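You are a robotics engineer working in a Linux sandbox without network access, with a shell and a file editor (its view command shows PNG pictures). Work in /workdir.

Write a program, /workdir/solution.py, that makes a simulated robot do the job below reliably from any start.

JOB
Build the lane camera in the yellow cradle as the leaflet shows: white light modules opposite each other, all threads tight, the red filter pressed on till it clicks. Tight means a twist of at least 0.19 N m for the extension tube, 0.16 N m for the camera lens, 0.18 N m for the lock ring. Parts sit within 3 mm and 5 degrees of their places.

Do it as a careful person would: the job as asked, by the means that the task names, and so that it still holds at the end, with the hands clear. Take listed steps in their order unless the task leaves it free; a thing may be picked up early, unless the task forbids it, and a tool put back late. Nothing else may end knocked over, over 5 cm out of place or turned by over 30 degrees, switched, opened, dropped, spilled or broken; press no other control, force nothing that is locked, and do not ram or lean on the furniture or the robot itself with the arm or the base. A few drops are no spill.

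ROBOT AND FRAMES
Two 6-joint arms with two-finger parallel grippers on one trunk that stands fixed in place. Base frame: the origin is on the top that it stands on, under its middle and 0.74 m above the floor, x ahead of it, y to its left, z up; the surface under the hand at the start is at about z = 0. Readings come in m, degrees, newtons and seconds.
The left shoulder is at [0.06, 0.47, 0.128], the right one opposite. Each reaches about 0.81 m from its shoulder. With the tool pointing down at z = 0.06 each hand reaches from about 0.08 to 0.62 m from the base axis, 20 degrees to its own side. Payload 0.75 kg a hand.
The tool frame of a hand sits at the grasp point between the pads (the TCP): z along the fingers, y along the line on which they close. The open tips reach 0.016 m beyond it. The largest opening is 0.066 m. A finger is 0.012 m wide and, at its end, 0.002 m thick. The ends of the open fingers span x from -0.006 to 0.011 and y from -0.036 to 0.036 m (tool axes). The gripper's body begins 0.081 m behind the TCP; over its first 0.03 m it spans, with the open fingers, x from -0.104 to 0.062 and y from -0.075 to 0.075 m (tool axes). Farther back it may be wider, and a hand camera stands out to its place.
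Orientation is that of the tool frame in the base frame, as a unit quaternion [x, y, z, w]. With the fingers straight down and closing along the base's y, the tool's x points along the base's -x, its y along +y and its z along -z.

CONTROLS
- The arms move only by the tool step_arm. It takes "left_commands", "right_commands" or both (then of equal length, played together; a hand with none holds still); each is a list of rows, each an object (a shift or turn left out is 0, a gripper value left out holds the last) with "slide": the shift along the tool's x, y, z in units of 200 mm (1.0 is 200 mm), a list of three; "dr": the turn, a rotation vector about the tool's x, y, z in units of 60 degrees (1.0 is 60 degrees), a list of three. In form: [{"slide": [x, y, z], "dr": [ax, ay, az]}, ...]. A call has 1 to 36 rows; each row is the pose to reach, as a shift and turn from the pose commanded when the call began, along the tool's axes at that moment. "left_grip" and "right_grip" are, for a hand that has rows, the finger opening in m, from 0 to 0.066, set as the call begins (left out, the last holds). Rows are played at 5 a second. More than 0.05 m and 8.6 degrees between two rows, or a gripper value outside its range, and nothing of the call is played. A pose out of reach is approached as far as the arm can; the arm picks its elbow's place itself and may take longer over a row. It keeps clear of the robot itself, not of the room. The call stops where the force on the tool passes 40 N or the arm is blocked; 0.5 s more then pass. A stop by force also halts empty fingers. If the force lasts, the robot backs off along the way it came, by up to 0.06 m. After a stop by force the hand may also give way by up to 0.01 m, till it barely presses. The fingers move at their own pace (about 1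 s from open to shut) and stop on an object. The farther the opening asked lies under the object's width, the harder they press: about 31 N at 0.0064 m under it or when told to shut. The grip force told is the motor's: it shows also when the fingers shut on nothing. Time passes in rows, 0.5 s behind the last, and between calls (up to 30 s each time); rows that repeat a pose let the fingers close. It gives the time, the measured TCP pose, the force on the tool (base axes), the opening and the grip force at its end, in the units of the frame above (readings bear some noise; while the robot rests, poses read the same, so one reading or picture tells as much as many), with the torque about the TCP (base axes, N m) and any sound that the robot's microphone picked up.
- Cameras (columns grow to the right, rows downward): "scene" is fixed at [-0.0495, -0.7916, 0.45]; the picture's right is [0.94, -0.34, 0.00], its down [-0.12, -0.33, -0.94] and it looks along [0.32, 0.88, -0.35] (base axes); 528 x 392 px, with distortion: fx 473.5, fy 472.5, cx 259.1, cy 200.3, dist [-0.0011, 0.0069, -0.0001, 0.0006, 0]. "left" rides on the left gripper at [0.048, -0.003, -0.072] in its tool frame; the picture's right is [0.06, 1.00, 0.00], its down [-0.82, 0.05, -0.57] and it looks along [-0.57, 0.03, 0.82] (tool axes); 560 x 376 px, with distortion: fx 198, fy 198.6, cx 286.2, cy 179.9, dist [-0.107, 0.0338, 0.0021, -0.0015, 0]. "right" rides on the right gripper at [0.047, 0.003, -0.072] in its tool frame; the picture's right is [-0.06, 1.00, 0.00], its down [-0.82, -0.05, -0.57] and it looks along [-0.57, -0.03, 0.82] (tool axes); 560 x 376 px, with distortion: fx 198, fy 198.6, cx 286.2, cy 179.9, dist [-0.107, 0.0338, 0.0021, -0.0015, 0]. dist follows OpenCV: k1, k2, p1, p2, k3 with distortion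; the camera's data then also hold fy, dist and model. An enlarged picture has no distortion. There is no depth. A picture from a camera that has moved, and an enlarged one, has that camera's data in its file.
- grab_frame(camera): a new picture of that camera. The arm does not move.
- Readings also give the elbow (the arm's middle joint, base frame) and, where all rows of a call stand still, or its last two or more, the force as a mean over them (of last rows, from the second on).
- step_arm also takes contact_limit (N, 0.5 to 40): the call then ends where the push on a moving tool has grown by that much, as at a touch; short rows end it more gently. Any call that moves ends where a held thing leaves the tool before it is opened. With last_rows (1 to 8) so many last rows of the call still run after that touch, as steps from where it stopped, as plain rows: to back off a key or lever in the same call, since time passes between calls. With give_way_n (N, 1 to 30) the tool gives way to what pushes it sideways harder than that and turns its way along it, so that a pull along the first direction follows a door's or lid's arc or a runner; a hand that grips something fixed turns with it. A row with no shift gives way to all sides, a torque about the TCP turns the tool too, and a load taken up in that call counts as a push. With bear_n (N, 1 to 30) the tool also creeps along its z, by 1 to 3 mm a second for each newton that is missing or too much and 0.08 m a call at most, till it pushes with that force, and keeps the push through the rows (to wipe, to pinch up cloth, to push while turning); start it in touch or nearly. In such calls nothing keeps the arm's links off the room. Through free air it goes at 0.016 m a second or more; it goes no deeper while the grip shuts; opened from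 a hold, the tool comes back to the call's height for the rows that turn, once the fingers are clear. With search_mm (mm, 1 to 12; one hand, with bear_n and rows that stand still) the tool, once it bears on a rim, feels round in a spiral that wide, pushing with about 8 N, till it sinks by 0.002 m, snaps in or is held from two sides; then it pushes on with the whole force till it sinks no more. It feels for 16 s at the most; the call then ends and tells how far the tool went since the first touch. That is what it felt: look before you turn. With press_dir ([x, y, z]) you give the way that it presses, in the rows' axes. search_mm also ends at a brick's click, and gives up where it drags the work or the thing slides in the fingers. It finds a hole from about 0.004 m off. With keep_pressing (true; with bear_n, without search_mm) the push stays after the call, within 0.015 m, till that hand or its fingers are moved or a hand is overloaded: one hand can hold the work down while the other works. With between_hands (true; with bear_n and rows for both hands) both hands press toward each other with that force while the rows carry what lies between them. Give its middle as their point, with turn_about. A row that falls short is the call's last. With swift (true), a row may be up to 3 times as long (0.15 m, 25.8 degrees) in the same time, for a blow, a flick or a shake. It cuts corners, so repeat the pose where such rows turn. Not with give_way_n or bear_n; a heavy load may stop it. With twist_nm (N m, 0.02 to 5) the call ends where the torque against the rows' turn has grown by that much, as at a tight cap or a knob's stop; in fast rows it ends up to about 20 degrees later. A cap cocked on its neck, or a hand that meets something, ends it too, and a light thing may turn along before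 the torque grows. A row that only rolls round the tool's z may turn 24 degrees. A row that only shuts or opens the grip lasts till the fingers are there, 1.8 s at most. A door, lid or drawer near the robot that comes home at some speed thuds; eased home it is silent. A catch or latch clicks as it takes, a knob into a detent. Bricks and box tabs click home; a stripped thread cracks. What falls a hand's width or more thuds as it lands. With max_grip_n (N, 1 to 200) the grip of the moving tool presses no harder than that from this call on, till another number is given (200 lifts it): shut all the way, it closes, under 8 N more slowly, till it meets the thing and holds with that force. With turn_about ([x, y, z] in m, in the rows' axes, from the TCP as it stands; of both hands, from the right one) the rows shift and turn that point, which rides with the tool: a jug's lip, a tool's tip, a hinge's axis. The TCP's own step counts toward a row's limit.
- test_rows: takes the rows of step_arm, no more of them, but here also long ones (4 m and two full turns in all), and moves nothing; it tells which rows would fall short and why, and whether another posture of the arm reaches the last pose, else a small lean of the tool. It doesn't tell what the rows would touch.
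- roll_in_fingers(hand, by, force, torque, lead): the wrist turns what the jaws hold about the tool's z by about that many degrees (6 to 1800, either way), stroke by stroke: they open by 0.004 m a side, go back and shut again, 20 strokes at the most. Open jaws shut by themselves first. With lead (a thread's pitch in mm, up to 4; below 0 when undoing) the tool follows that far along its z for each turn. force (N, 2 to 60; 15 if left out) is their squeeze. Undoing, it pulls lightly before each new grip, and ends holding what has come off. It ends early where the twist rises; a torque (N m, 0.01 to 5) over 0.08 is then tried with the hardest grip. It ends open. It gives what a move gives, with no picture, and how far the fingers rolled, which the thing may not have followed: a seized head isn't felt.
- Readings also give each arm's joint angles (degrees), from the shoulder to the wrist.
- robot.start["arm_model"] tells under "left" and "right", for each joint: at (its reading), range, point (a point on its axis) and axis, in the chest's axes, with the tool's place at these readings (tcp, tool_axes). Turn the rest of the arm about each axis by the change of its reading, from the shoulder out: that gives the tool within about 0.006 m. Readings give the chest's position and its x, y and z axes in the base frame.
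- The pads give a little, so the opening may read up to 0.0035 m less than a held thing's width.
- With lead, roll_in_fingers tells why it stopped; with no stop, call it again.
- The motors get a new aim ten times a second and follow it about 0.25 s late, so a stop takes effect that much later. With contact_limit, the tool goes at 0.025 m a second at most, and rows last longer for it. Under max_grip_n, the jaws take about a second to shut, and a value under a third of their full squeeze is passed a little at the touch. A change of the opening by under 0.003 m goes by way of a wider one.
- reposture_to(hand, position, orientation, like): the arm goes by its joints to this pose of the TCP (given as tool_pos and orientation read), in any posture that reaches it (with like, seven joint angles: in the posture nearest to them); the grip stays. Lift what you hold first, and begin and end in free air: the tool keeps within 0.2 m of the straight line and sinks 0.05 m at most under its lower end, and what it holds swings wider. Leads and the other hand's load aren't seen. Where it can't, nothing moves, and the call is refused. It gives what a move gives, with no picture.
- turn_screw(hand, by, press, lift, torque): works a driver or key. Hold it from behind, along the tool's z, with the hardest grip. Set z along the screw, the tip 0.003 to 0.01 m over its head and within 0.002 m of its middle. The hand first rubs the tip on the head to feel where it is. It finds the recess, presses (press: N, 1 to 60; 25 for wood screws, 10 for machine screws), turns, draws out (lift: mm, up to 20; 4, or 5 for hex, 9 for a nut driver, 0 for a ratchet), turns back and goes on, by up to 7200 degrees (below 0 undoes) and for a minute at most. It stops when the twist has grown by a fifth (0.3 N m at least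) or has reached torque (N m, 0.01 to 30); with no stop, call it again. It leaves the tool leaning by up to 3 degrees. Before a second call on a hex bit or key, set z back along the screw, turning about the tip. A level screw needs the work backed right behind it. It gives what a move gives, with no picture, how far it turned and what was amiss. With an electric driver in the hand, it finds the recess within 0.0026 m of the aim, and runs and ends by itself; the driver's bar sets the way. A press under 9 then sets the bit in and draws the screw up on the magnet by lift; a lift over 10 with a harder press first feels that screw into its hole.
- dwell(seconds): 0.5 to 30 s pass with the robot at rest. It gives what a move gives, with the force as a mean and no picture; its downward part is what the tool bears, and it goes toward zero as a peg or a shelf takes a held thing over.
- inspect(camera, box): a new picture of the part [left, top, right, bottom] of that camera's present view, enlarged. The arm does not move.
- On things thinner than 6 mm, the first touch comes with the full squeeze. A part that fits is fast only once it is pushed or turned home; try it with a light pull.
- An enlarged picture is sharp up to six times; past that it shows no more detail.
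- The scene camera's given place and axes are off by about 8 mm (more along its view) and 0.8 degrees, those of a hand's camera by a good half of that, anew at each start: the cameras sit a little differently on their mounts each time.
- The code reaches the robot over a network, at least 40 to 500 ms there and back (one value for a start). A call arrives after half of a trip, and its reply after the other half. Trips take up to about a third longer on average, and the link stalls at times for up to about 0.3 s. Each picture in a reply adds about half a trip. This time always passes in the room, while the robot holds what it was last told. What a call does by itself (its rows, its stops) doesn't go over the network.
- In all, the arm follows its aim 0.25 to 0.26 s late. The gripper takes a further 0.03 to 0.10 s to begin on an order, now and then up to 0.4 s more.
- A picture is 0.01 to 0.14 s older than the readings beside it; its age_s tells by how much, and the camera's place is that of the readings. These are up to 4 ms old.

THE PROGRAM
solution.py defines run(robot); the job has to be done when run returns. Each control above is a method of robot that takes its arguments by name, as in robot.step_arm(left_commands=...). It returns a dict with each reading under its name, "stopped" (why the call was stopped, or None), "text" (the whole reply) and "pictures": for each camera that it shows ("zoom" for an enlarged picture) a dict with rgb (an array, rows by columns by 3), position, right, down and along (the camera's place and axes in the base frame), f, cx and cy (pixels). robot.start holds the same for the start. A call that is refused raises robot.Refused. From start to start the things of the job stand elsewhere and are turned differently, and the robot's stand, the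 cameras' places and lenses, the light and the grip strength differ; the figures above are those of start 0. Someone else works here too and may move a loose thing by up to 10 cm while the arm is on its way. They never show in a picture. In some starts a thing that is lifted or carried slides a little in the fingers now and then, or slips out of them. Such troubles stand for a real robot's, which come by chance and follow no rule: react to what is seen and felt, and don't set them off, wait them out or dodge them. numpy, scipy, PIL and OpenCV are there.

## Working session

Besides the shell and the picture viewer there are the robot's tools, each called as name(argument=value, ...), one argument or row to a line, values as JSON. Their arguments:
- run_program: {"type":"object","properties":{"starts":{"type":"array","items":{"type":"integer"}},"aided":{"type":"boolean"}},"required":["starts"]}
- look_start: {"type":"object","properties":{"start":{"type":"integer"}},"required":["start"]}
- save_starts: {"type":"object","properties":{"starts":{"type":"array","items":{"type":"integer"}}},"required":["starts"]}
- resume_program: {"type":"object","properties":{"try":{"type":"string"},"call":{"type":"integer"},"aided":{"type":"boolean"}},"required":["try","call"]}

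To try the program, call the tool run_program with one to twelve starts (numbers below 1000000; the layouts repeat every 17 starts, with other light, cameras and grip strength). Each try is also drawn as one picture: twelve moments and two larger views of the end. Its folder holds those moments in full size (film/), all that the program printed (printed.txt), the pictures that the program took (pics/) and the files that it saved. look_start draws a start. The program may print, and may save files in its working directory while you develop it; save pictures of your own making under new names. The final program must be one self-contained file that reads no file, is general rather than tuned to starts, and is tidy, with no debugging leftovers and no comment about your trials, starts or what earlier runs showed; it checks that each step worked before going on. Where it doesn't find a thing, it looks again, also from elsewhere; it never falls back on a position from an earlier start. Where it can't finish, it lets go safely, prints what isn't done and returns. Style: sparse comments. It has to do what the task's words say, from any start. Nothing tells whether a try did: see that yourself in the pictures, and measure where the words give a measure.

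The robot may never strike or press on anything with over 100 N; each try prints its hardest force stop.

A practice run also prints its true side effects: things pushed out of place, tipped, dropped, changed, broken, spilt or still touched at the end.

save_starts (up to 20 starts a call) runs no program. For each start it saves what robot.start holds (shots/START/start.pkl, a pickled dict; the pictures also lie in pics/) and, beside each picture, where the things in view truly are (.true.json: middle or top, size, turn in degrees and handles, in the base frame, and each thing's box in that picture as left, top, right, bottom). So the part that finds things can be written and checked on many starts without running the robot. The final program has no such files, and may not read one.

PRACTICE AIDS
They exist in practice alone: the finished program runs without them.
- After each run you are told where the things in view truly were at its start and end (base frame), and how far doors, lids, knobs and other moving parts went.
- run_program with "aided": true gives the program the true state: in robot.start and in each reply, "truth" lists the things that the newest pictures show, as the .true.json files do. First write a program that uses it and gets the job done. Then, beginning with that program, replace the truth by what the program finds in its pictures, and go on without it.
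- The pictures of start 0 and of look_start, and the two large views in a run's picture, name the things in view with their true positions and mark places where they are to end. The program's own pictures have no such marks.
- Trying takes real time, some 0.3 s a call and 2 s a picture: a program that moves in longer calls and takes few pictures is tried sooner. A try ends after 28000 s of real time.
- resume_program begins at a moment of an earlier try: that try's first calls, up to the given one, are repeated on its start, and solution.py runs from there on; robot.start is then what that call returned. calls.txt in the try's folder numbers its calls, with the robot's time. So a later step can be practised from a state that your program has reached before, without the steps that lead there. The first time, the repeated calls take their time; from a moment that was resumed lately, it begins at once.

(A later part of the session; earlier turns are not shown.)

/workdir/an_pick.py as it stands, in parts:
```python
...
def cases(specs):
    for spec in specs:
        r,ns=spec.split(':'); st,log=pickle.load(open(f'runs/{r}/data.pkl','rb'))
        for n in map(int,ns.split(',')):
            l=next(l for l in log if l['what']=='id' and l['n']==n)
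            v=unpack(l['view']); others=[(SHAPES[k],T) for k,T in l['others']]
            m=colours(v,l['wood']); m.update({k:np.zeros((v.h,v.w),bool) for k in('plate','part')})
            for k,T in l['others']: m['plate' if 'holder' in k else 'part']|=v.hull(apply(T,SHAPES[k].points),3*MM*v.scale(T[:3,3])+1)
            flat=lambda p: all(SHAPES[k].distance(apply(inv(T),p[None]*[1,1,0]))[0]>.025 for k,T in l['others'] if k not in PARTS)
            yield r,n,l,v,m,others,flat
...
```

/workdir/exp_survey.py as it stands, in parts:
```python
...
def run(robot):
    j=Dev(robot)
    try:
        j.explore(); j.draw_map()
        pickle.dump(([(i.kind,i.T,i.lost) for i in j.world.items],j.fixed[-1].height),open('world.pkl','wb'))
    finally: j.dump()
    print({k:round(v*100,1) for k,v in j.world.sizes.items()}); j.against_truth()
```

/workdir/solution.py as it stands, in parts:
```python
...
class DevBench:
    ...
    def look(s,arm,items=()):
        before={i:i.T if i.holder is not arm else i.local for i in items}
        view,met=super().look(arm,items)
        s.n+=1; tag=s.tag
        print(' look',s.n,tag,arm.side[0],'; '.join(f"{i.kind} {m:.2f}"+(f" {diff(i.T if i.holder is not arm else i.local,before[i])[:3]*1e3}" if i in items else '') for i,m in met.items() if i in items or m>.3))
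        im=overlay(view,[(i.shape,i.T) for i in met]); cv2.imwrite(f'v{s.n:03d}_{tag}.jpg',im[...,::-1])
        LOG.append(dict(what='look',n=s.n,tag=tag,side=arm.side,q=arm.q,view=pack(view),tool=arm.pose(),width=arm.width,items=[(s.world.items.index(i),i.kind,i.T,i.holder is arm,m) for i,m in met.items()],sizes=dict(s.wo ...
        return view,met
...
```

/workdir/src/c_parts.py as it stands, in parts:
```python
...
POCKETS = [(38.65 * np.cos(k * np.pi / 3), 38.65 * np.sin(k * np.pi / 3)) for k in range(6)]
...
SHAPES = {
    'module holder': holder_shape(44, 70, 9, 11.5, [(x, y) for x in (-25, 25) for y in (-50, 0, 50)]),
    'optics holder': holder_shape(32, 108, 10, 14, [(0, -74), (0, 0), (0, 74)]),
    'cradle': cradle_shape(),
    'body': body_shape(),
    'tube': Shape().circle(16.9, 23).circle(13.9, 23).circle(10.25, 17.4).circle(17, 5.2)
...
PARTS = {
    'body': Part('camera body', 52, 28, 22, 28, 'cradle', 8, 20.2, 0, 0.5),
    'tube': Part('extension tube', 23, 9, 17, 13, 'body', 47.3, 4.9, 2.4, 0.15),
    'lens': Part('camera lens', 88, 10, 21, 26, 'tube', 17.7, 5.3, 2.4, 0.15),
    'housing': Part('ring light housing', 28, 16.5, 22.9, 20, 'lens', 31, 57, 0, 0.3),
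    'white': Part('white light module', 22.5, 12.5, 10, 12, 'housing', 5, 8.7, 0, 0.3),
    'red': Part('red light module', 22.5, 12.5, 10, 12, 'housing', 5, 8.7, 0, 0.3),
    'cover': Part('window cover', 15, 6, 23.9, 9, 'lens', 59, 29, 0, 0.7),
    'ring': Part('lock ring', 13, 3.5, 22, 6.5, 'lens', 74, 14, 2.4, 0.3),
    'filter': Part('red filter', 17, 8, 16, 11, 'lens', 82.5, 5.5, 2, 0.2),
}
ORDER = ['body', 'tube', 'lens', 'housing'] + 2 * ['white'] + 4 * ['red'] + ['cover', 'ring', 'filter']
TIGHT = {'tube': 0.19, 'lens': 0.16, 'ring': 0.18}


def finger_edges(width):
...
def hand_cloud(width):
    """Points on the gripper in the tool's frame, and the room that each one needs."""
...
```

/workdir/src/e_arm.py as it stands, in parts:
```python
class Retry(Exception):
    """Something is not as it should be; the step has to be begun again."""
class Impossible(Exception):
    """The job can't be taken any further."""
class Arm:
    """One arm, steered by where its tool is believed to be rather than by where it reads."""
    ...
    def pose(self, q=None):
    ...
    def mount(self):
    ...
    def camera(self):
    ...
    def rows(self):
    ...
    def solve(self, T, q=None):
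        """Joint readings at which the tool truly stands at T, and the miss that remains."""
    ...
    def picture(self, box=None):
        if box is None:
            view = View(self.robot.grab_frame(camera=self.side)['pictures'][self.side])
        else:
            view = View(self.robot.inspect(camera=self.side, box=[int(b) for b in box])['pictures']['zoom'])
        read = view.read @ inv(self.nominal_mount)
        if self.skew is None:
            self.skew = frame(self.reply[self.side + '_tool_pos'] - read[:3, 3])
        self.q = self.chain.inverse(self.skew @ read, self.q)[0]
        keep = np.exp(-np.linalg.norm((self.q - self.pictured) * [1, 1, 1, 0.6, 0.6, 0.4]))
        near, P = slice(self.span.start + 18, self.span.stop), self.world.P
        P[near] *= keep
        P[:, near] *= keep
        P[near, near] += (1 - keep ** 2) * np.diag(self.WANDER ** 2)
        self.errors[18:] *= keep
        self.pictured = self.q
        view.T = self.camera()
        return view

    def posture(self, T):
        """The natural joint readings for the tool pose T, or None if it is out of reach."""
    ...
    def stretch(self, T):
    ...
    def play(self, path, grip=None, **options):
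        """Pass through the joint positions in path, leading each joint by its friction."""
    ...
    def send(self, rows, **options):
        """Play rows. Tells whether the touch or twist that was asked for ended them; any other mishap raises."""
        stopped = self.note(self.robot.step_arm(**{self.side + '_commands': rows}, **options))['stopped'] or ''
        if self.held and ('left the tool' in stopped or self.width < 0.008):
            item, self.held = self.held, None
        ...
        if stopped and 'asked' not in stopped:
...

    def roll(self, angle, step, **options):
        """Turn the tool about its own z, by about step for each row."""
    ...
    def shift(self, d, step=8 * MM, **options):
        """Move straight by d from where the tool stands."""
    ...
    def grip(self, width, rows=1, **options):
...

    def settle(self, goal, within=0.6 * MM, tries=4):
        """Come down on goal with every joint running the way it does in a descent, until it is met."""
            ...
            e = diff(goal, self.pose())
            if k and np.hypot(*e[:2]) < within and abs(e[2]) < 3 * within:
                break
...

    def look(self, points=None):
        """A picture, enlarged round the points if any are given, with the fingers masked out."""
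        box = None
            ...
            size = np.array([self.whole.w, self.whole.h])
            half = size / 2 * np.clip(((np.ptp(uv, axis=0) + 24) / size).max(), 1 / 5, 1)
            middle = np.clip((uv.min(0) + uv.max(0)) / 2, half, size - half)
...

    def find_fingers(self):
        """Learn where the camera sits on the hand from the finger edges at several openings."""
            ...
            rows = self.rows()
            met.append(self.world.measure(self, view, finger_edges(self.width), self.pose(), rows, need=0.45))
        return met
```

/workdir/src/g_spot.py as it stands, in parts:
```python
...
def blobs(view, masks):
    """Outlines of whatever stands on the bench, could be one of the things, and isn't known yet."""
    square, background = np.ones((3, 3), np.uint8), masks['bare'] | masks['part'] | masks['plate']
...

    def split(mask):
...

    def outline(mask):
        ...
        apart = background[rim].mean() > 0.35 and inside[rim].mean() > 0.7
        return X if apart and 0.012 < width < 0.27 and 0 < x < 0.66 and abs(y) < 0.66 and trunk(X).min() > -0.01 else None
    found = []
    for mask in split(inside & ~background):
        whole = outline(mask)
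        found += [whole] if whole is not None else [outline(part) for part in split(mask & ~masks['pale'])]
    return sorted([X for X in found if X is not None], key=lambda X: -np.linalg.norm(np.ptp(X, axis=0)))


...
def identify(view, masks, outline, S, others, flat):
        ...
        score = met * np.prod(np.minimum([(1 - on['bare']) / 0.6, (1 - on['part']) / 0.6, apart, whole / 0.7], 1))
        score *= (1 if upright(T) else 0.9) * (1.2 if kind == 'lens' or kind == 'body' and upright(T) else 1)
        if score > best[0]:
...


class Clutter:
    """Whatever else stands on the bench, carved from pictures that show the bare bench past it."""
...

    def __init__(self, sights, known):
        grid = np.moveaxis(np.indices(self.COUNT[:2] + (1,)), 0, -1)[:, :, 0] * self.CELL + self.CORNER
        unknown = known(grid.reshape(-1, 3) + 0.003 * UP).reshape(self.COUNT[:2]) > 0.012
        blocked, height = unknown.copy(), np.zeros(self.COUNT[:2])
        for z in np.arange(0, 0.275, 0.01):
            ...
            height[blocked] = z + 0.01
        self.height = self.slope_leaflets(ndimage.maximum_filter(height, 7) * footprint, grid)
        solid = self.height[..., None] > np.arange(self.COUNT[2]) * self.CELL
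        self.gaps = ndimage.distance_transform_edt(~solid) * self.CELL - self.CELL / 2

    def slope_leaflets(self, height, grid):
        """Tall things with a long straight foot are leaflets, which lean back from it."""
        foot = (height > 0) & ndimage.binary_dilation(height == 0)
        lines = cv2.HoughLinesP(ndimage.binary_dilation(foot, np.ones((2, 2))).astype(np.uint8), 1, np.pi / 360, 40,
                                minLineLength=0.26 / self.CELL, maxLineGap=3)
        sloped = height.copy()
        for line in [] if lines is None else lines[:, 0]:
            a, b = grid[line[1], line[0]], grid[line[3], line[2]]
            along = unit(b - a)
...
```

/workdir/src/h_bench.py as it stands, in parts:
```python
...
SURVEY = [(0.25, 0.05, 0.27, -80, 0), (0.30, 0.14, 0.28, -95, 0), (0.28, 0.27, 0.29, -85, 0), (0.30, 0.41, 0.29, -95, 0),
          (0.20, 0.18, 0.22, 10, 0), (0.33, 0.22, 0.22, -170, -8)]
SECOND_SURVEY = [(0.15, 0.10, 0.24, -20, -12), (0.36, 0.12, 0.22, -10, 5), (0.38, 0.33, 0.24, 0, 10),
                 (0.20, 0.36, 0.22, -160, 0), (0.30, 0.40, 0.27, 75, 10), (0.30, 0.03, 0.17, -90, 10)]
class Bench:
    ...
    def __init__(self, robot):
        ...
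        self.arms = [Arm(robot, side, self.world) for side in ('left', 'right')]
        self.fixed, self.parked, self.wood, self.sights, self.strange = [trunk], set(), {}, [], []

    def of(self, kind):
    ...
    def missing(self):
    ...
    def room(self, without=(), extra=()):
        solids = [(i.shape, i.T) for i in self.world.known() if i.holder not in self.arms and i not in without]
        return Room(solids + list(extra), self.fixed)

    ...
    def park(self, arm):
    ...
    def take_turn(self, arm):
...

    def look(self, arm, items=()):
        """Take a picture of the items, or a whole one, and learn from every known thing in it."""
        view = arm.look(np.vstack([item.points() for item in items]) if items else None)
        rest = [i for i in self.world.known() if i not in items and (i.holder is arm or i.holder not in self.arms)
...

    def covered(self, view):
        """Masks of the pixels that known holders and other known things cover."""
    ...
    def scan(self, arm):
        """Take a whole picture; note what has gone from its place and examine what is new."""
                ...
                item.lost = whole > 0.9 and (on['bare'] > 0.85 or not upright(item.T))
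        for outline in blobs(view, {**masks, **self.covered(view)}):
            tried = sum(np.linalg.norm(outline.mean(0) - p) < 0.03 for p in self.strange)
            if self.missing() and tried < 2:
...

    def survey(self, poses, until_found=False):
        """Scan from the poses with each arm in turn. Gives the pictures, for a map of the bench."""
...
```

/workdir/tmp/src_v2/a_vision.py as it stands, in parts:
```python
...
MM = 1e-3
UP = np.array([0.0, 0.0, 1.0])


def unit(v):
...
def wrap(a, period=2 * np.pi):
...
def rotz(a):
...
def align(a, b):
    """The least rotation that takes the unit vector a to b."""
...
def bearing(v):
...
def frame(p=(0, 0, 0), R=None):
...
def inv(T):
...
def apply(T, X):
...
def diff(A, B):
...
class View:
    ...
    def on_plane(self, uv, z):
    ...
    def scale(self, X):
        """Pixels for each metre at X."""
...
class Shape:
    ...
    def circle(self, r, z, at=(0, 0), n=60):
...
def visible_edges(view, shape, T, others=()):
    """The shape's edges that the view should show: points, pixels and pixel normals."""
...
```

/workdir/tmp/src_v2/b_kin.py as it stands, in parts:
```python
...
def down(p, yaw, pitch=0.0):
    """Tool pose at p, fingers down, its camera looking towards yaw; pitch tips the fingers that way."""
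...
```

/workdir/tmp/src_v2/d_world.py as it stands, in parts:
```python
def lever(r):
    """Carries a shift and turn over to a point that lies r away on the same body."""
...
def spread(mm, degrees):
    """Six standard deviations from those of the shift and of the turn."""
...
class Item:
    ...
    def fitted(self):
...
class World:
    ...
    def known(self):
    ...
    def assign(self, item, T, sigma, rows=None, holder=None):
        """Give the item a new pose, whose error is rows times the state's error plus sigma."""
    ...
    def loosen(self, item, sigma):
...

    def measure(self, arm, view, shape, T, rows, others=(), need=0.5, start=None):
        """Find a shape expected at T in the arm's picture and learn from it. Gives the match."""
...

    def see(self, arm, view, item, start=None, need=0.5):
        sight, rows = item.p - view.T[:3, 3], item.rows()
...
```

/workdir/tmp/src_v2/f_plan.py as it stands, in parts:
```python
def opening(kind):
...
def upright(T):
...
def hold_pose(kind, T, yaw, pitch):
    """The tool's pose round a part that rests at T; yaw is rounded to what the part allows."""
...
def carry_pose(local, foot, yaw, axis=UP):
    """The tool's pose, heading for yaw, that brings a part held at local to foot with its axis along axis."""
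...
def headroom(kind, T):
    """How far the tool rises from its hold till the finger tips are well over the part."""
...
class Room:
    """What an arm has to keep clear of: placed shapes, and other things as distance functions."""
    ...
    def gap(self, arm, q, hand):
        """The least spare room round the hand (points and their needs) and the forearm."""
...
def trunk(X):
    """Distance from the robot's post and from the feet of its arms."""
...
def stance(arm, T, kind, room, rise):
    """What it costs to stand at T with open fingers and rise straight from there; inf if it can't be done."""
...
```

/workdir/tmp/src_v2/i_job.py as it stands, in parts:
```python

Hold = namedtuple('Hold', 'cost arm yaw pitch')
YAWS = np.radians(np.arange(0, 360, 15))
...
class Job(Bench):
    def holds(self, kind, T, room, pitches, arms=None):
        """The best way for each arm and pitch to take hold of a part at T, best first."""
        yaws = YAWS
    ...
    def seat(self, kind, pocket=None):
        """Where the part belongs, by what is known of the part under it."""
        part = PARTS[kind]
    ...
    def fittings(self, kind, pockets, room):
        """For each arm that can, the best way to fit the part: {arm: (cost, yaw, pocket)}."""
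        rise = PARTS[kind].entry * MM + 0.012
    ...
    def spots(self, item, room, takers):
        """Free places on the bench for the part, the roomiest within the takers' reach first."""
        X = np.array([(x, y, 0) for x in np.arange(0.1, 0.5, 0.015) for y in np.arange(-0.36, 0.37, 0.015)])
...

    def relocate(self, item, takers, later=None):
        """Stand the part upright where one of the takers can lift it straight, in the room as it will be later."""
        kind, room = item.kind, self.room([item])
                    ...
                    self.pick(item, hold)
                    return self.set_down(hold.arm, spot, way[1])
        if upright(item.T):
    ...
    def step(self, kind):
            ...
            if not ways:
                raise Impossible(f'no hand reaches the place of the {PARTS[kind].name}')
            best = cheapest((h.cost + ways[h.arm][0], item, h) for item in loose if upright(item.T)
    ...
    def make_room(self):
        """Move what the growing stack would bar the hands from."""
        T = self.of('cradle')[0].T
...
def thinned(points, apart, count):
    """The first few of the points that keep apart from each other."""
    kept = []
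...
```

View /workdir/tmp/a.png

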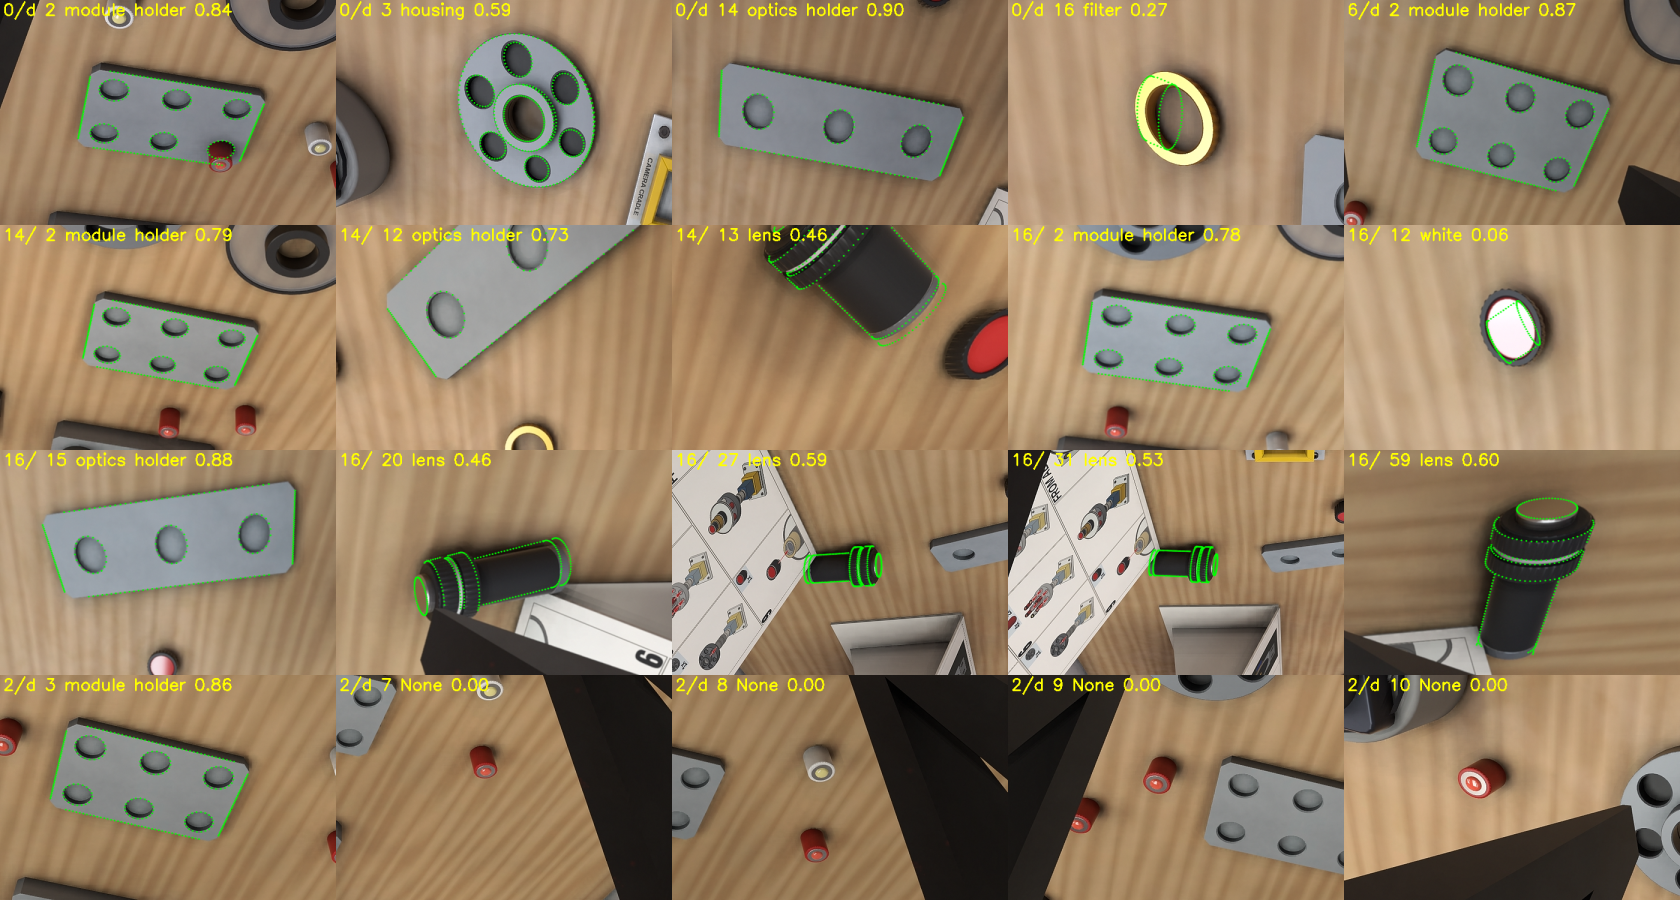

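```bash
cd /workdir && python3 - <<'E'
def sub(f,a,b,n=1):
    s=open(f).read(); assert s.count(a)>=1,(f,a); open(f,'w').write(s.replace(a,b) if n==0 else s.replace(a,b,n))
sub('src/g_spot.py',"(1.2 if kind == 'lens' or kind == 'body' and upright(T) else 1)","(1.35 if kind == 'lens' else 1.25 if kind == 'body' and upright(T) else 1)")
sub('src/h_bench.py','''        for outline in blobs(view, {**masks, **self.covered(view)}):
            tried =''','''        for uv in blobs(view, {**masks, **self.covered(view)}):
            view.T = arm.camera()
            outline = view.on_plane(uv, 0.01)
            tried =''')
sub('src/g_spot.py','''        return X if apart and 0.012 < width < 0.27 and 0 < x < 0.66 and abs(y) < 0.66 and trunk(X).min() > -0.01 else None
    found = []
    for mask in split(inside & ~background):
        whole = outline(mask)
        found += [whole] if whole is not None else [outline(part) for part in split(mask & ~masks['pale'])]
    return sorted([X for X in found if X is not None], key=lambda X: -np.linalg.norm(np.ptp(X, axis=0)))
''','''        near = 0 < x < 0.66 and abs(y) < 0.66 and trunk(X).min() > -0.01
        return [(width, uv)] if apart and near and 0.012 < width < 0.27 else []
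    found = []
    for mask in split(inside & ~background):
        found += outline(mask) or [blob for part in split(mask & ~masks['pale']) for blob in outline(part)]
    return [uv for _, uv in sorted(found, key=lambda blob: -blob[0])]
''')
sub('src/g_spot.py','"""Outlines of whatever stands','"""Pixel outlines of whatever stands')
sub('src/g_spot.py','''    def __init__(self, sights, known):
        grid = np.moveaxis(np.indices(self.COUNT[:2] + (1,)), 0, -1)[:, :, 0] * self.CELL + self.CORNER
        unknown = known(grid.reshape(-1, 3) + 0.003 * UP).reshape(self.COUNT[:2]) > 0.012
''','''    def __init__(self, sights, known):
        self.grid = grid = np.moveaxis(np.indices(self.COUNT[:2] + (1,)), 0, -1)[:, :, 0] * self.CELL + self.CORNER
        unknown = self.away(known) > 0.012
''')
sub('src/g_spot.py','''footprint, grid)
        solid =''','''footprint, grid)
        self.erase(known)

    def away(self, known):
        return np.min([known(self.grid.reshape(-1, 3) + z * UP) for z in (0.003, 0.015)], axis=0).reshape(self.COUNT[:2])

    def erase(self, known):
        """Drop what is no more than known things and their shadows."""
        away = self.away(known)
        labels, n = ndimage.label((self.height > 0) & (away > 0.01))
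        self.height *= np.r_[False, ndimage.maximum(away, labels, np.arange(1, n + 1)) > 0.035][labels]
        solid =''')
s=open('src/h_bench.py').read()
a=s.index("    def survey(")
s=s[:a]+'''    def visit(self, arm, T):
        """Bring the empty hand to T, if there is room for it there. Tells whether it went."""
        q = arm.posture(T)
        if q is None or self.room().gap(arm, q, hand_cloud(0.066)) < 0.012:
            return False
        self.take_turn(arm)
        self.travel(arm, T)
        if arm not in self.wood:
            arm.find_fingers()
        if arm.width < 0.06:
            arm.grip(0.066, 2)
        return True

    def survey(self, poses, until_found=True):
        """Scan from the poses with each arm in turn. Gives the pictures, for a map of the bench."""
        sights = []
        self.strange.clear()
        for arm in sorted(self.arms, key=lambda a: a in self.parked):
            side = np.sign(arm.shoulder[1])
            for x, y, z, yaw, pitch in poses:
                T = down([x, side * y, z], side * np.radians(yaw), np.radians(pitch))
                if (self.missing() or not until_found) and self.visit(arm, T):
                    sights.append((arm, arm.q, *self.scan(arm)))
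        return sights

    def explore(self):
        sights = self.survey(SURVEY, False) + self.survey(SECOND_SURVEY)
        for arm, q, view, _ in sights:
            view.T = arm.pose(q) @ arm.mount()
        self.clutter = Clutter([(view, ndimage.binary_opening(bare, np.ones((5, 5)))) for _, _, view, bare in sights],
                               self.room().aside)

    def seek(self, item):
        """Look for a thing round the place where it was last known to be, and then everywhere."""
        p = item.p
        for turn in (0, 90, 180, -90) if p.any() else ():
            self.strange.clear()
            for arm in sorted(self.arms, key=lambda a: np.linalg.norm(a.shoulder - p) + 0.15 * (a in self.parked)):
                outward = unit((p - arm.shoulder) * [1, 1, 0])
                places = [p * [1, 1, 0] - back * outward + z * UP for back in np.arange(0, 0.2, 0.04) for z in (0.22, 0.28)]
                if item.lost and any(self.visit(arm, down(at, bearing(outward) + np.radians(turn))) for at in places):
                    self.scan(arm)
                    break
        for poses in (SURVEY, SECOND_SURVEY):
            self.survey(poses)
        self.clutter.erase(Room([(i.shape, i.T) for i in self.world.known()], [trunk]).aside)
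'''
s=s.replace("self.fixed, self.parked, self.wood, self.sights, self.strange = [trunk], set(), {}, [], []","self.clutter, self.parked, self.wood, self.strange = None, set(), {}, []")
s=s.replace("return Room(solids + list(extra), self.fixed)","return Room(solids + list(extra), [trunk, self.clutter] if self.clutter else [trunk])")
open('src/h_bench.py','w').write(s)
E
cat > src/i_hands.py <<'E'


Hold = namedtuple('Hold', 'cost arm yaw pitch')
YAWS = np.radians(np.arange(0, 360, 15))


def cheapest(options):
    return min((o for o in options if o[0] < np.inf), key=lambda o: o[0], default=None)


def thinned(points, apart, count):
    """The first few of the points that keep apart from each other."""
    kept = []
    for p in points:
        if len(kept) < count and all(np.linalg.norm(p - k) > apart for k in kept):
            kept.append(p)
    return kept


class Hands(Bench):
    """Taking parts up and setting them down."""

    def holds(self, kind, T, room, pitches, arms=None):
        """The best way for each arm and pitch to take hold of a part at T, best first."""
        yaws = YAWS
        if kind == 'body' and upright(T):
            yaws = bearing(T[:3, 0]) + np.arange(4) * np.pi / 2
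        elif abs(T[2, 2]) < 0.7:
            yaws = bearing(T[:3, 2]) + np.array([0, np.pi])
        found = [cheapest(Hold(stance(arm, hold_pose(kind, T, yaw, pitch), kind, room, headroom(kind, T)), arm, yaw, pitch)
                          for yaw in yaws) for arm in arms or self.arms for pitch in np.radians(pitches)]
        return sorted(filter(None, found), key=lambda h: h.cost)

    def spots(self, item, room, takers):
        """Free places on the bench for the part, the roomiest within the takers' reach first."""
        X = np.array([(x, y, 0) for x in np.arange(0.1, 0.5, 0.015) for y in np.arange(-0.36, 0.46, 0.015)])
        size = np.linalg.norm(item.shape.points[:, :2], axis=1).max() if upright(item.T) else 0.05
        free = room.aside(X + 0.008 * UP) - size
        tall = room.aside(X + 0.115 * UP)
        reach = np.min([np.linalg.norm((X - arm.shoulder)[:, :2], axis=1) for arm in takers], axis=0)
        cost = 4 * np.exp(-free / 0.015) + 4 * np.exp((0.06 - tall) / 0.025) + np.exp((reach - 0.56) / 0.015) \
            + np.exp((0.3 - reach) / 0.02) + np.linalg.norm(X - item.p, axis=1)
        order = np.argsort(cost)
        return X[order[(free[order] > 0.015) & (reach[order] < 0.585)]]

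    def sight(self, arm, item, sigma, also=()):
        """Measure a part that may have shifted by sigma, or by more on a second look. Tells whether it was seen."""
        for wider in (1, 2.5):
            self.world.loosen(item, wider * sigma)
            if self.look(arm, [item, *also], 0.008 * (wider - 1))[1][item] >= SEEN:
                return True
        return False

    def pick(self, item, hold):
        arm, kind, part = hold.arm, item.kind, PARTS[item.kind]
        rise = headroom(kind, item.T)

        def goal(height=0.0):
            return frame(height * UP) @ hold_pose(kind, item.T, hold.yaw, hold.pitch)

        def check(sigma):
            if not self.sight(arm, item, sigma):
                item.lost = True
                raise Retry(f'the {part.name} is not where it was')
        self.take_turn(arm)
        arm.grip(opening(kind))
        self.travel(arm, goal(rise + (0.03 if arm.stretch(goal(rise + 0.03)) < 0.6 else 0)))
        check(spread((4, 4, 0.3), (0.3, 0.3, 5)) if upright(item.T) else spread((4, 4, 2), 4))
        if stance(arm, goal(), kind, self.room([item]), rise) == np.inf:
            raise Retry(f'the {part.name} needs another hold')
        for height in (rise, 0.008):
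            arm.settle(goal(height), tries=1)
            check(spread((0.7, 0.7, 0.1), 0.2))
        arm.settle(goal(), 0.8 * MM)
        arm.grip(0.0, 3, max_grip_n=200)
        if not -5 < arm.width / MM - 2 * part.half < 2.5:
            arm.grip(opening(kind), 2)
            raise Retry(f'the fingers did not close on the {part.name}')
        local = inv(arm.pose()) @ item.T
        local[1, 3] -= apply(local, part.waist * MM * UP)[1]
        self.world.assign(item, local, spread((1, 0.3, 0.5), 0.7), holder=arm)
        arm.held = item
        arm.shift((0.02 + (part.entry * MM if item.p[2] > 0.05 else 0)) * UP)
        self.check_hold(arm)

    def check_hold(self, arm, also=()):
        """See how the part sits in the fingers now."""
        if not self.sight(arm, arm.held, spread((1.5, 0.15, 1.5), (0.5, 3, 0.7)), also):
            raise Retry(f'the {PARTS[arm.held.kind].name} has shifted in the fingers')

    def release(self, arm):
        item, arm.held = arm.held, None
        self.world.assign(item, item.T, spread(0.5, (0.7, 0.7, 2)), item.rows())
        arm.grip(opening(item.kind), 3, max_grip_n=200)

    def set_down(self, arm, foot, yaw, axis=UP):
        item = arm.held
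        self.travel(arm, carry_pose(item.local, foot + 0.02 * UP, yaw, axis))
        self.look(arm)
        self.sight(arm, item, spread((1.5, 0.15, 1.5), (0.5, 3, 0.7)))
        arm.settle(carry_pose(item.local, foot + 0.006 * UP, yaw, axis), 2 * MM, 2)
        arm.shift(-0.016 * UP, step=0.002, contact_limit=5)
        self.release(arm)
        arm.shift(headroom(item.kind, item.T) * UP)
        self.world.assign(item, item.T, spread((1, 1, 0.5), 1), item.rows())
        item.lost = not self.sight(arm, item, spread((1.5, 1.5, 0.5), 2))

    def put_aside(self, arm):
        """Set what the hand holds down on the nearest free place."""
        item, room = arm.held, self.room()
        lying = not upright(item.T)
        axis = unit(item.T[:3, 2] * [1, 1, 0]) if lying else UP
        offset = (PARTS[item.kind].half * UP - PARTS[item.kind].waist * axis) * MM * lying
        for spot in thinned(self.spots(item, room, [arm]), 0.03, 40):
            way = cheapest((stance(arm, carry_pose(item.local, spot + offset, yaw, axis), item.kind, room, 0.04), yaw)
                           for yaw in YAWS)
            if way:
                return self.set_down(arm, spot + offset, way[1], axis)
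        raise Impossible(f'there is no room to put the {PARTS[item.kind].name} down')

    def relocate(self, item, takers, later=None):
        """Stand the part upright where one of the takers can lift it straight, in the room as it will be later."""
        kind, part, room = item.kind, PARTS[item.kind], self.room([item])
        later = later or room
        pitches = (0, 15, 30, 45, -15, -30, -45) if upright(item.T) else (45, -45, 35, -35, 20, -20, 0)
        holds = [(h, inv(hold_pose(kind, item.T, h.yaw, h.pitch)) @ item.T) for h in self.holds(kind, item.T, room, pitches)]
        if not holds:
            raise Impossible(f'the {part.name} lies where no hand can take it')
        rise, spots = headroom(kind, np.eye(4)), self.spots(item, later, takers)
        for hold, local in [(h, local) for h, local in holds if local[2, 2] < -0.55]:
            near = np.linalg.norm((spots - hold.arm.shoulder)[:, :2], axis=1) < 0.585 + 0.19 * abs(local[0, 2])
            for spot in thinned(spots[near], 0.03, 12):
                way = cheapest((stance(hold.arm, carry_pose(local, spot, yaw), kind, room, rise), yaw) for yaw in YAWS)
                if way and self.holds(kind, frame(spot, rotz(way[1])), later, [0], takers):
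                    self.pick(item, hold)
                    return self.set_down(hold.arm, spot, way[1])
        if upright(item.T):
            raise Impossible(f'there is no room to hand the {part.name} over')
        for hold, local in holds:
            for spot in thinned(self.spots(item, room, [hold.arm]), 0.04, 12):
                outward = bearing(spot - hold.arm.shoulder)
                axis = rotz(outward) @ [-1, 0, 0]
                foot = spot + (part.half * UP - part.waist * axis) * MM
                way = cheapest((stance(hold.arm, carry_pose(local, foot, yaw, axis), kind, room, 0.04), yaw)
                               for yaw in (outward, outward + np.pi))
                if way and self.holds(kind, frame(foot, align(UP, axis)), room, (45, -45), [hold.arm]):
                    self.pick(item, hold)
                    return self.set_down(hold.arm, foot, way[1], axis)
        raise Impossible(f'there is no room to stand the {part.name} up')
E
git mv src/i_job.py src/j_job.py 2>/dev/null || mv src/i_job.py src/j_job.py
cat > src/j_job.py <<'E'


class Job(Hands):
    """Building the camera, part by part."""

    def __init__(self, robot):
        super().__init__(robot)
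        self.pockets, self.done = {}, []

    def seat(self, kind, pocket=None):
        """Where the part belongs, by what is known of the part under it."""
        part = PARTS[kind]
        x, y = (0, 0) if pocket is None else POCKETS[pocket]
        return self.of(part.base)[0].T @ frame(np.array([x, y, part.seat]) * MM)

    def misfit(self, item, pocket):
        """How far the part is beside and above its seat in mm, and its tilt in degrees."""
        T = inv(self.seat(item.kind, pocket)) @ item.T
        return np.hypot(*T[:2, 3]) / MM, T[2, 3] / MM, np.degrees(np.arccos(min(T[2, 2], 1)))

    def open_pockets(self, kind):
        if kind not in ('white', 'red'):
            return [None]
        whites = [k for k, colour in self.pockets.items() if colour == 'white']
        if kind == 'white' and whites:
            return [(whites[0] + 3) % 6]
        return [k for k in range(6) if k not in self.pockets]

    def fittings(self, kind, room):
        """For each arm that can, the best way to fit the part: {arm: (cost, yaw, pocket)}."""
        rise, ways = PARTS[kind].entry * MM + 0.012, {}
        for arm in self.arms:
            options = []
            for pocket in self.open_pockets(kind):
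                T, yaws = self.seat(kind, pocket), YAWS
                if kind == 'body':
                    yaws = bearing(T[:3, 0]) + np.arange(4) * np.pi / 2
                elif pocket is not None:
                    yaws = bearing(T[:3, 0]) + pocket * np.pi / 3 + np.array([0, np.pi])
                options += [(stance(arm, hold_pose(kind, T, yaw, 0), kind, room, rise), yaw, pocket) for yaw in yaws]
            ways[arm] = cheapest(options)
        return {arm: way for arm, way in ways.items() if way}

    def make_room(self):
        """Move what the growing stack would bar the hands from."""
        T, stack = self.of('cradle')[0].T, []
        for kind in PARTS:
            for item in self.of(kind):
                if stack and not item.lost and not item.fitted and upright(item.T) and np.hypot(*(item.p - T[:3, 3])[:2]) < 0.2:
                    later = self.room([item] + [self.of(k)[0] for k, _ in stack], [(SHAPES[k], at) for k, at in stack])
                    if not self.holds(kind, item.T, later, (0, 15, 30, -15, -30)):
                        self.relocate(item, self.arms, self.room([item], [(SHAPES[k], at) for k, at in stack]))
            if len(stack) < 4:
                T = T @ frame(PARTS[kind].seat * MM * UP)
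                stack.append((kind, T))

    def fetch(self, kind):
        """Take up a part of this kind with a hand that can fit it. Gives the hand, its yaw and the pocket."""
        for _ in range(4):
            loose = [i for i in self.of(kind) if not i.fitted and not i.lost]
            if not loose:
                raise Retry(f'no {PARTS[kind].name} is to be seen')
            ways = self.fittings(kind, self.room(loose))
            if not ways:
                raise Impossible(f'no hand reaches the place of the {PARTS[kind].name}')
            best = cheapest((h.cost + ways[h.arm][0] + 0.3 * (h.arm in self.parked), item, h) for item in loose
                            if upright(item.T) for h in self.holds(kind, item.T, self.room([item]), [0], list(ways)))
            if best:
                self.pick(*best[1:])
                return best[2].arm, *ways[best[2].arm][1:]
            self.relocate(max(loose, key=lambda i: i.T[2, 2]), list(ways))
        raise Retry(f'the {PARTS[kind].name} is still out of reach')

    def insert(self, arm, yaw, pocket):
        """Bring the held part over its seat and slide it in as far as it goes by itself."""
        item = arm.held
        part = PARTS[item.kind]
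        base, entry = self.of(part.base)[0], part.entry * MM

        def goal(rise, aside=(0, 0)):
            T, heading = self.seat(item.kind, pocket), yaw
            if item.kind == 'body':
                heading += wrap(bearing(T[:3, 0]) - bearing((carry_pose(item.local, UP, yaw) @ item.local)[:3, 0]), np.pi / 2)
            return carry_pose(item.local, apply(T, np.r_[aside, rise]), heading, T[:3, 2])
        self.travel(arm, goal(entry + (0.025 if arm.stretch(goal(entry + 0.025)) < 0.6 else 0.012)))
        for under in self.world.known():
            if under.fitted:
                self.world.loosen(under, spread(np.r_[1, 1, 0] * PARTS[under.kind].play, (0.03, 0.03, 1.5)))
        self.world.loosen(item, spread((1.5, 0.15, 1.5), (0.5, 3, 0.7)))
        self.look(arm)
        self.check_hold(arm, [base])
        arm.settle(goal(entry + 0.008), tries=1)
        for aside in np.array([(0, 0), (0, 0), (1, 0), (-0.5, 0.87), (-0.5, -0.87)]) * 0.8 * MM:
            self.check_hold(arm, [base])
            arm.settle(goal(entry + 0.003, aside), 0.5 * MM, 2)
            self.look(arm, [item, base])
            arm.settle(goal(entry + 0.003, aside), 0.45 * MM, 5, again=False)
            if self.slide(arm, pocket):
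                return
            arm.shift((entry + 0.006 - self.misfit(item, pocket)[1] * MM) * UP, step=0.004)
        raise Retry(f'the {part.name} does not go in')

    def slide(self, arm, pocket):
        """Lower the held part till it bears. Tells whether it went in."""
        item = arm.held
        part = PARTS[item.kind]
        left = self.misfit(item, pocket)[1]
        touched = arm.shift(-min(left - part.fast + 5, 14) * MM * UP, step=0.0015, contact_limit=5)
        for _ in range(4):
            left = self.misfit(item, pocket)[1]
            if touched and (left < part.fast + 2 or left > part.entry - 2.5):
                break
            touched = arm.shift(-(left - part.fast + 6) * MM * UP, step=0.003, contact_limit=7)
        self.check_hold(arm, [self.of(part.base)[0]])
        beside, left, _ = self.misfit(item, pocket)
        return beside < 2.5 and left < max(part.fast + 2.5, part.entry - 15, (part.entry + 1) * (part.fast > 0))

    def screw(self, arm, item, yaw):
        """Run the thread down in strokes of the wrist, then tighten it."""
        kind, part = item.kind, PARTS[item.kind]
        base, sense = self.of(part.base)[0], arm.sense()
        self.release(arm)
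        if not self.sight(arm, item, spread((0.7, 0.7, 1), 1.5), [base]) or self.misfit(item, None)[0] > 3:
            raise Retry(f'the {part.name} does not stand in its thread')
        first, last = self.stroke(arm, hold_pose(kind, self.seat(kind), yaw, 0))

        def grasp(turned, force):
            """Open, come to the thread's axis with room to turn, and close."""
            arm.grip(opening(kind), 2, max_grip_n=200)
            if force < 200 or (last - arm.q[5]) * sense < np.radians(50):
                arm.roll((first - arm.q[5]) * sense, np.radians(22))
            T = self.seat(kind) @ frame(part.fast * max(1 - turned / THREAD, 0) * MM * UP)
            arm.settle(hold_pose(kind, T, bearing(-arm.pose()[:3, 0]), 0), 1.0 * MM, 3, again=False)
            arm.grip(0.0, 2, max_grip_n=force)
            if not -5 < arm.width / MM - 2 * part.half < 1.5:
                arm.grip(opening(kind), 2, max_grip_n=200)
                raise Retry(f'the fingers did not close on the {part.name}')
        turned, home = 0.0, False
        while not home:
            if turned > 2 * THREAD:
                arm.grip(opening(kind), 2, max_grip_n=200)
                raise Retry(f'the thread of the {part.name} does not take')
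            grasp(turned, 15)
            before = arm.q[5]
            home = arm.roll((last - before) * sense, np.radians(12), twist_nm=0.08)
            turned += (arm.q[5] - before) * sense
        self.tighten(arm, item, grasp, turned)

    def tighten(self, arm, item, grasp, turned):
        for _ in range(6):
            grasp(THREAD, 200)
            if arm.roll(np.radians(45), np.radians(2), twist_nm=1.35 * TIGHT[item.kind]):
                return arm.grip(opening(item.kind), 3)
        raise Impossible(f'the {PARTS[item.kind].name} does not come tight')

    def stroke(self, arm, T):
        """The readings of the last joint between which the hand can turn at T, in the order that tightens."""
        q, room = arm.solve(T)[0], self.room()
        points, needs = hand_cloud(0.066)
        body = (points[points[:, 2] < -0.06], needs[points[:, 2] < -0.06])
        ends = []
        for way in (-arm.sense(), arm.sense()):
            end = q[5]
            while way * end < np.radians(145) and room.gap(arm, np.r_[q[:5], end + way * 0.15], body) > 0:
                end += way * 0.15
            ends.append(end)
        return ends

    def press(self, arm, item):
        """Press the filter on till it clicks."""
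        for force in (10, 15, 20):
            arm.play([arm.q] * 10, bear_n=force)
            if 'click' in arm.reply['text']:
                return
        raise Retry('the filter does not click')

    def confirm(self, arm, item, pocket):
        """Draw the hand back, see that the part sits on its seat, and take it as fitted."""
        kind, part = item.kind, PARTS[item.kind]
        base = self.of(part.base)[0]
        if part.fast:
            self.world.assign(item, self.seat(kind), spread(0.5, 0.5), lever(item.p - base.p) @ base.rows())
        arm.shift(min(headroom(kind, item.T), 0.04) * UP)
        if not self.sight(arm, item, spread((0.7, 0.7, 0.7 + 0.6 * abs(self.misfit(item, pocket)[1])), 1), [base]):
            item.lost = True
            raise Retry(f'the {part.name} is not on its seat')
        beside, above, tilt = self.misfit(item, pocket)
        if beside > 2.5 or abs(above) > 3 or tilt > 4.5:
            raise Retry(f'the {part.name} sits askew')
        local = inv(base.T) @ self.seat(kind, pocket)
        local[:3, :3] = rotz(bearing((inv(base.T) @ item.T)[:3, 0]))
        self.world.assign(item, local, spread((part.play, part.play, 0.15), (0.1, 0.1, 1.5)), holder=base)
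        self.pockets[pocket] = kind

    def fit_part(self, kind):
        arm, yaw, pocket = self.fetch(kind)
        item = arm.held
        self.insert(arm, yaw, pocket)
        if kind in TIGHT:
            self.screw(arm, item, yaw)
        else:
            if kind == 'filter':
                self.press(arm, item)
            self.release(arm)
        self.confirm(arm, item, pocket)

    def recover(self):
        """Empty the hands and find what has gone missing."""
        for arm in self.arms:
            if arm.held:
                self.put_aside(arm)
        for item in self.missing():
            if item.lost:
                self.seek(item)

    def persist(self, action, *args):
        for _ in range(8):
            try:
                self.recover()
                return action(*args)
            except (Retry, self.robot.Refused) as trouble:
                print('Trying again:', trouble)
        raise Impossible('repeated tries have failed')

    def build(self):
        self.explore()
        self.persist(self.make_room)
        for kind in ORDER:
            self.persist(self.fit_part, kind)
            self.done.append(kind)

    def finish(self):
        for arm in self.arms:
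            for _ in range(3):
                try:
                    if arm.held:
                        self.put_aside(arm)
                    self.park(arm)
                    break
                except (Retry, Impossible, self.robot.Refused) as trouble:
                    print('While clearing the hands:', trouble)


def run(robot):
    job = Job(robot)
    try:
        job.build()
    except (Impossible, Retry, robot.Refused) as trouble:
        print(f'Giving up: {trouble}. Not fitted:', ', '.join(PARTS[kind].name for kind in ORDER[len(job.done):]))
    else:
        print('The camera is built.')
    job.finish()
E
python3 - <<'E'
import os; os.chdir('/workdir')
def sub(f,a,b,n=1):
    s=open(f).read(); assert s.count(a)>=1,(f,a); open(f,'w').write(s.replace(a,b) if n==0 else s.replace(a,b,n))
sub('src/c_parts.py',"TIGHT = {'tube': 0.19, 'lens': 0.16, 'ring': 0.18}\n","TIGHT = {'tube': 0.19, 'lens': 0.16, 'ring': 0.18}\nTHREAD = np.radians(1080)\n")
sub('src/a_vision.py',"UP = np.array([0.0, 0.0, 1.0])\n","UP = np.array([0.0, 0.0, 1.0])\nSEEN = 0.45  # the share of a shape's edges that a picture has to show\n")
sub('src/d_world.py',"others=(), need=0.5, start=None","others=(), need=SEEN, start=None")
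sub('src/d_world.py',"start=None, need=0.5)","start=None, need=SEEN)")
sub('src/e_arm.py',", rows, need=0.45)",", rows)")
sub('src/e_arm.py','''    def settle(self, goal, within=0.6 * MM, tries=4):''','''    def sense(self):
        """The sign with which the last joint turns the tool about its z."""
        return np.sign(self.chain.axis[5] @ self.chain.tool[:3, 2])

    def settle(self, goal, within=0.6 * MM, tries=4, again=True):''')
sub('src/e_arm.py','''            if k and np.hypot(*e[:2]) < within and abs(e[2]) < 3 * within:''','''            if (k or not again) and np.hypot(*e[:2]) < within and abs(e[2]) < 1.5 * MM and np.hypot(*e[3:5]) < 0.015:''')
sub('src/e_arm.py','''    def look(self, points=None):
        """A picture, enlarged round the points if any are given, with the fingers masked out."""''','''    def look(self, points=None, margin=0.0):
        """A picture, enlarged round the points if any are given, with the fingers masked out."""''')
sub('src/e_arm.py',"((np.ptp(uv, axis=0) + 24) / size)","((np.ptp(uv, axis=0) + 24 + 2 * margin * self.whole.scale(points.mean(0))) / size)")
sub('src/h_bench.py',"def look(self, arm, items=()):","def look(self, arm, items=(), margin=0.0):")
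sub('src/h_bench.py',"if items else None)","if items else None, margin)")
E
cat > dbg.py <<'E'

import pickle, os, time
SC=np.array([1e3,1e3,1e3,57.3,57.3,57.3]); np.set_printoptions(precision=1,suppress=True,linewidth=200)
NAMES={'camera body':'body','extension tube':'tube','camera lens':'lens','ring light housing':'housing','red light module':'red','white light module':'white','window cover':'cover','lock ring':'ring','red filter':'filter','module holder':'module holder','optics holder':'optics holder'}
LOG=[]; OUT=open('log.txt','w',buffering=1)
def log(*a): print(*a,file=OUT)
def overlay(view, items):
    im=view.rgb.copy()
    for i,(shape,T) in enumerate(items):
        X,uv,n=visible_edges(view,shape,T,items[:i]+items[i+1:])
        for q in uv*16: cv2.circle(im,(int(q[0]),int(q[1])),10,(0,255,0),-1,cv2.LINE_AA,4)
    return im
def pack(view): return dict(png=cv2.imencode('.png',view.rgb)[1],f=view.f,c=view.c,dist=view.dist,T=view.T.copy(),read=view.read,clear=np.packbits(view.clear))
class Spy:
    def __init__(s,robot): s.r=robot; s.start=robot.start; s.Refused=robot.Refused; s.truth={}; s.latest=[]; s.take(robot.start); s.pics=0; s.calls=0; s.t=0
    def take(s,r):
        if r.get('truth'): s.latest=r['truth']
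        for t in r.get('truth') or []: s.truth[(t['name'],round(t['centre'][0],3),round(t['centre'][1],3))]=t
        s.t=r.get('clock') or getattr(s,'t',0)
        return r
    def __getattr__(s,k):
        def f(**kw):
            s.pics+=k in('inspect','grab_frame'); s.calls+=1; r=s.take(getattr(s.r,k)(**kw))
            if k not in('inspect','grab_frame'):
                side='left' if 'left_commands' in kw or kw.get('hand')=='left' else 'right'
                snd=[l for l in r['text'].split('\n') if 'sound' in l or 'hear' in l or 'click' in l or 'thud' in l or 'crack' in l]
                o={a:b for a,b in kw.items() if 'commands' not in a}
                if r['stopped'] or snd or set(o)-{'left_grip','right_grip','max_grip_n'} or o.get(side+'_grip')==0:
                    log(f"    c{s.calls} t={s.t:.0f} {o} F={r[side+'_wrist_force']} Tz={r[side+'_torque'][2]} w={r[side+'_width']} g={r[side+'_gripper_force']} j6={r[side+'_joint angles'][6]}",(r['stopped'] or '')[:70],snd or '')
            return r
        return f
_identify=identify; CUR={}
def identify(view,masks,outline,S,others,floor):
    t=time.process_time(); r=_identify(view,masks,outline,S,others,floor)
    LOG.append(dict(what='id',n=CUR['n'],view=pack(view),outline=outline,S=S,others=[([k for k in SHAPES if SHAPES[k] is sh][0],T) for sh,T in others],wood=CUR['wood'],r=r,truth=CUR['spy'].latest))
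    if r[1]: log(f"   id {CUR['n']} at {outline.mean(0)[:2]*1e3} {np.linalg.norm(np.ptp(outline,axis=0))*1e3:.0f}: {r[1]} {r[0]:.2f} up={r[3][2,2]:.1f}")
    return r
_settle=Arm.settle
def settle(a,*x,**k):
    c=CUR['spy'].calls; e=_settle(a,*x,**k); log(f"    settle x{CUR['spy'].calls-c} {e*SC}"); return e
Arm.settle=settle
class DevBench:
    n=0; tag=''
    def __init__(s,robot):
        super().__init__(Spy(robot)); CUR['spy']=s.robot; CUR['n']=0
    def examine(s,arm,outline):
        s.n+=1; CUR['n']=s.n; CUR['wood']=s.wood[arm]; super().examine(arm,outline)
    def true(s,i):
        T=[t for t in s.robot.latest if NAMES.get(t['name'])==i.kind]
        if not T: return ''
        t=min(T,key=lambda t:np.linalg.norm(t['centre']-i.p)); return f" TRUE {t['centre'][:2]} z{t['foot_top_z'][0]} yaw{t['yaw']:.0f} tilt{t['tilt']}"
    def look(s,arm,items=(),*a):
        before={i:i.T if i.holder is not arm else i.local for i in items}
        view,met=super().look(arm,items,*a)
        s.n+=1; tag=s.tag
        log('  look',s.n,arm.side[0],'; '.join(f"{i.kind} {m:.2f}"+(f" {(diff(i.T if i.holder is not arm else i.local,before[i])*SC)[:5]}" if i in items else '') for i,m in met.items() if i in items or m>.3 and (i.fitted or i.holder is arm or i.kind=='cradle')),s.true(items[0]) if items else '')
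        im=overlay(view,[(i.shape,i.T) for i in met]); cv2.imwrite(f'v{s.n:03d}.jpg',im[...,::-1])
        LOG.append(dict(what='look',n=s.n,tag=tag,side=arm.side,q=arm.q,view=pack(view),tool=arm.pose(),width=arm.width,items=[(s.world.items.index(i),i.kind,i.T,i.holder is arm,m) for i,m in met.items()],sizes=dict(s.world.sizes),truth=s.robot.latest))
        return view,met
    def travel(s,arm,T):
        lack=super().travel(arm,T)
        if lack: log(f'    travel lack {lack*1e3:.0f}')
    def misfit(s,item,pocket):
        m=super().misfit(item,pocket); log('    misfit',np.array(m)); return m
    def explore(s):
        super().explore(); s.draw_map(); log({k:round(float(v)*100,1) for k,v in s.world.sizes.items()})
        pickle.dump(([(i.kind,i.T,i.lost) for i in s.world.items],s.clutter.height),open('world.pkl','wb'))
    def draw_map(s):
        h=s.clutter.height; im=cv2.applyColorMap((np.sqrt(h/.285)*255).astype(np.uint8),cv2.COLORMAP_JET); im[h==0]=255; im=cv2.resize(im,None,fx=3,fy=3,interpolation=cv2.INTER_NEAREST)
        for i in s.world.known():
            for p in((i.points()-Clutter.CORNER)/Clutter.CELL+.5)*3: cv2.circle(im,(int(p[1]),int(p[0])),0,(0,0,0))
        cv2.imwrite('map.png',im[::-1,::-1])
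    def dump(s): pickle.dump((s.robot.start,LOG),open('data.pkl','wb'))
def _wrap(name):
    def f(s,*a,**k):
        d=[f'{x.kind}{x.p*1e3}' if isinstance(x,Item) else x.side if isinstance(x,Arm) else f'{x.arm.side} cost{x.cost:.1f} yaw{np.degrees(x.yaw):.0f} pitch{np.degrees(x.pitch):.0f}' if isinstance(x,Hold) else x if isinstance(x,(str,int)) else '' for x in a]
        log(f't={s.robot.t:.0f} c{s.robot.calls} {name.upper()}',*d)
        try: return getattr(super(DevBench,s),name)(*a,**k)
        except Exception as e:
            if not hasattr(e,'told'): e.told=1; log('!!!!',name,repr(e))
            raise
    setattr(DevBench,name,f)
for _n in('pick','set_down','put_aside','relocate','insert','screw','press','confirm','seek','fit_part','tighten','finish'): _wrap(_n)
E
cat > exp_job.py <<'E'

class Dev(DevBench,Job):
    def press(s,arm,item):
        for f in(4,8,12,16,20,25,30):
            arm.play([arm.q]*10,bear_n=f); s.misfit(item,None); clicked='click' in arm.reply['text']; s.check_hold(arm,[s.of('lens')[0]]); s.misfit(item,None)
            if clicked: break
    def tighten(s,arm,item,grasp,turned):
        log('TURNED',np.degrees(turned)); super().tighten(arm,item,grasp,turned)
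        if item.kind=='ring':
            for tq in(.25,.3,.35,.4,.5,.6,.8):
                grasp(THREAD,200); hit=arm.roll(np.radians(45),np.radians(2),twist_nm=tq)
                if not hit or 'crack' in arm.reply['text']: break
            arm.grip(opening(item.kind),3)
Job=Dev
_run=run
def run(robot):
    try: _run(robot)
    finally: pickle.dump((robot.start,LOG),open('data.pkl','wb')); print('cpu',round(time.process_time()))
E
python3 mk.py exp_job.py
```

```text
(no output)
```

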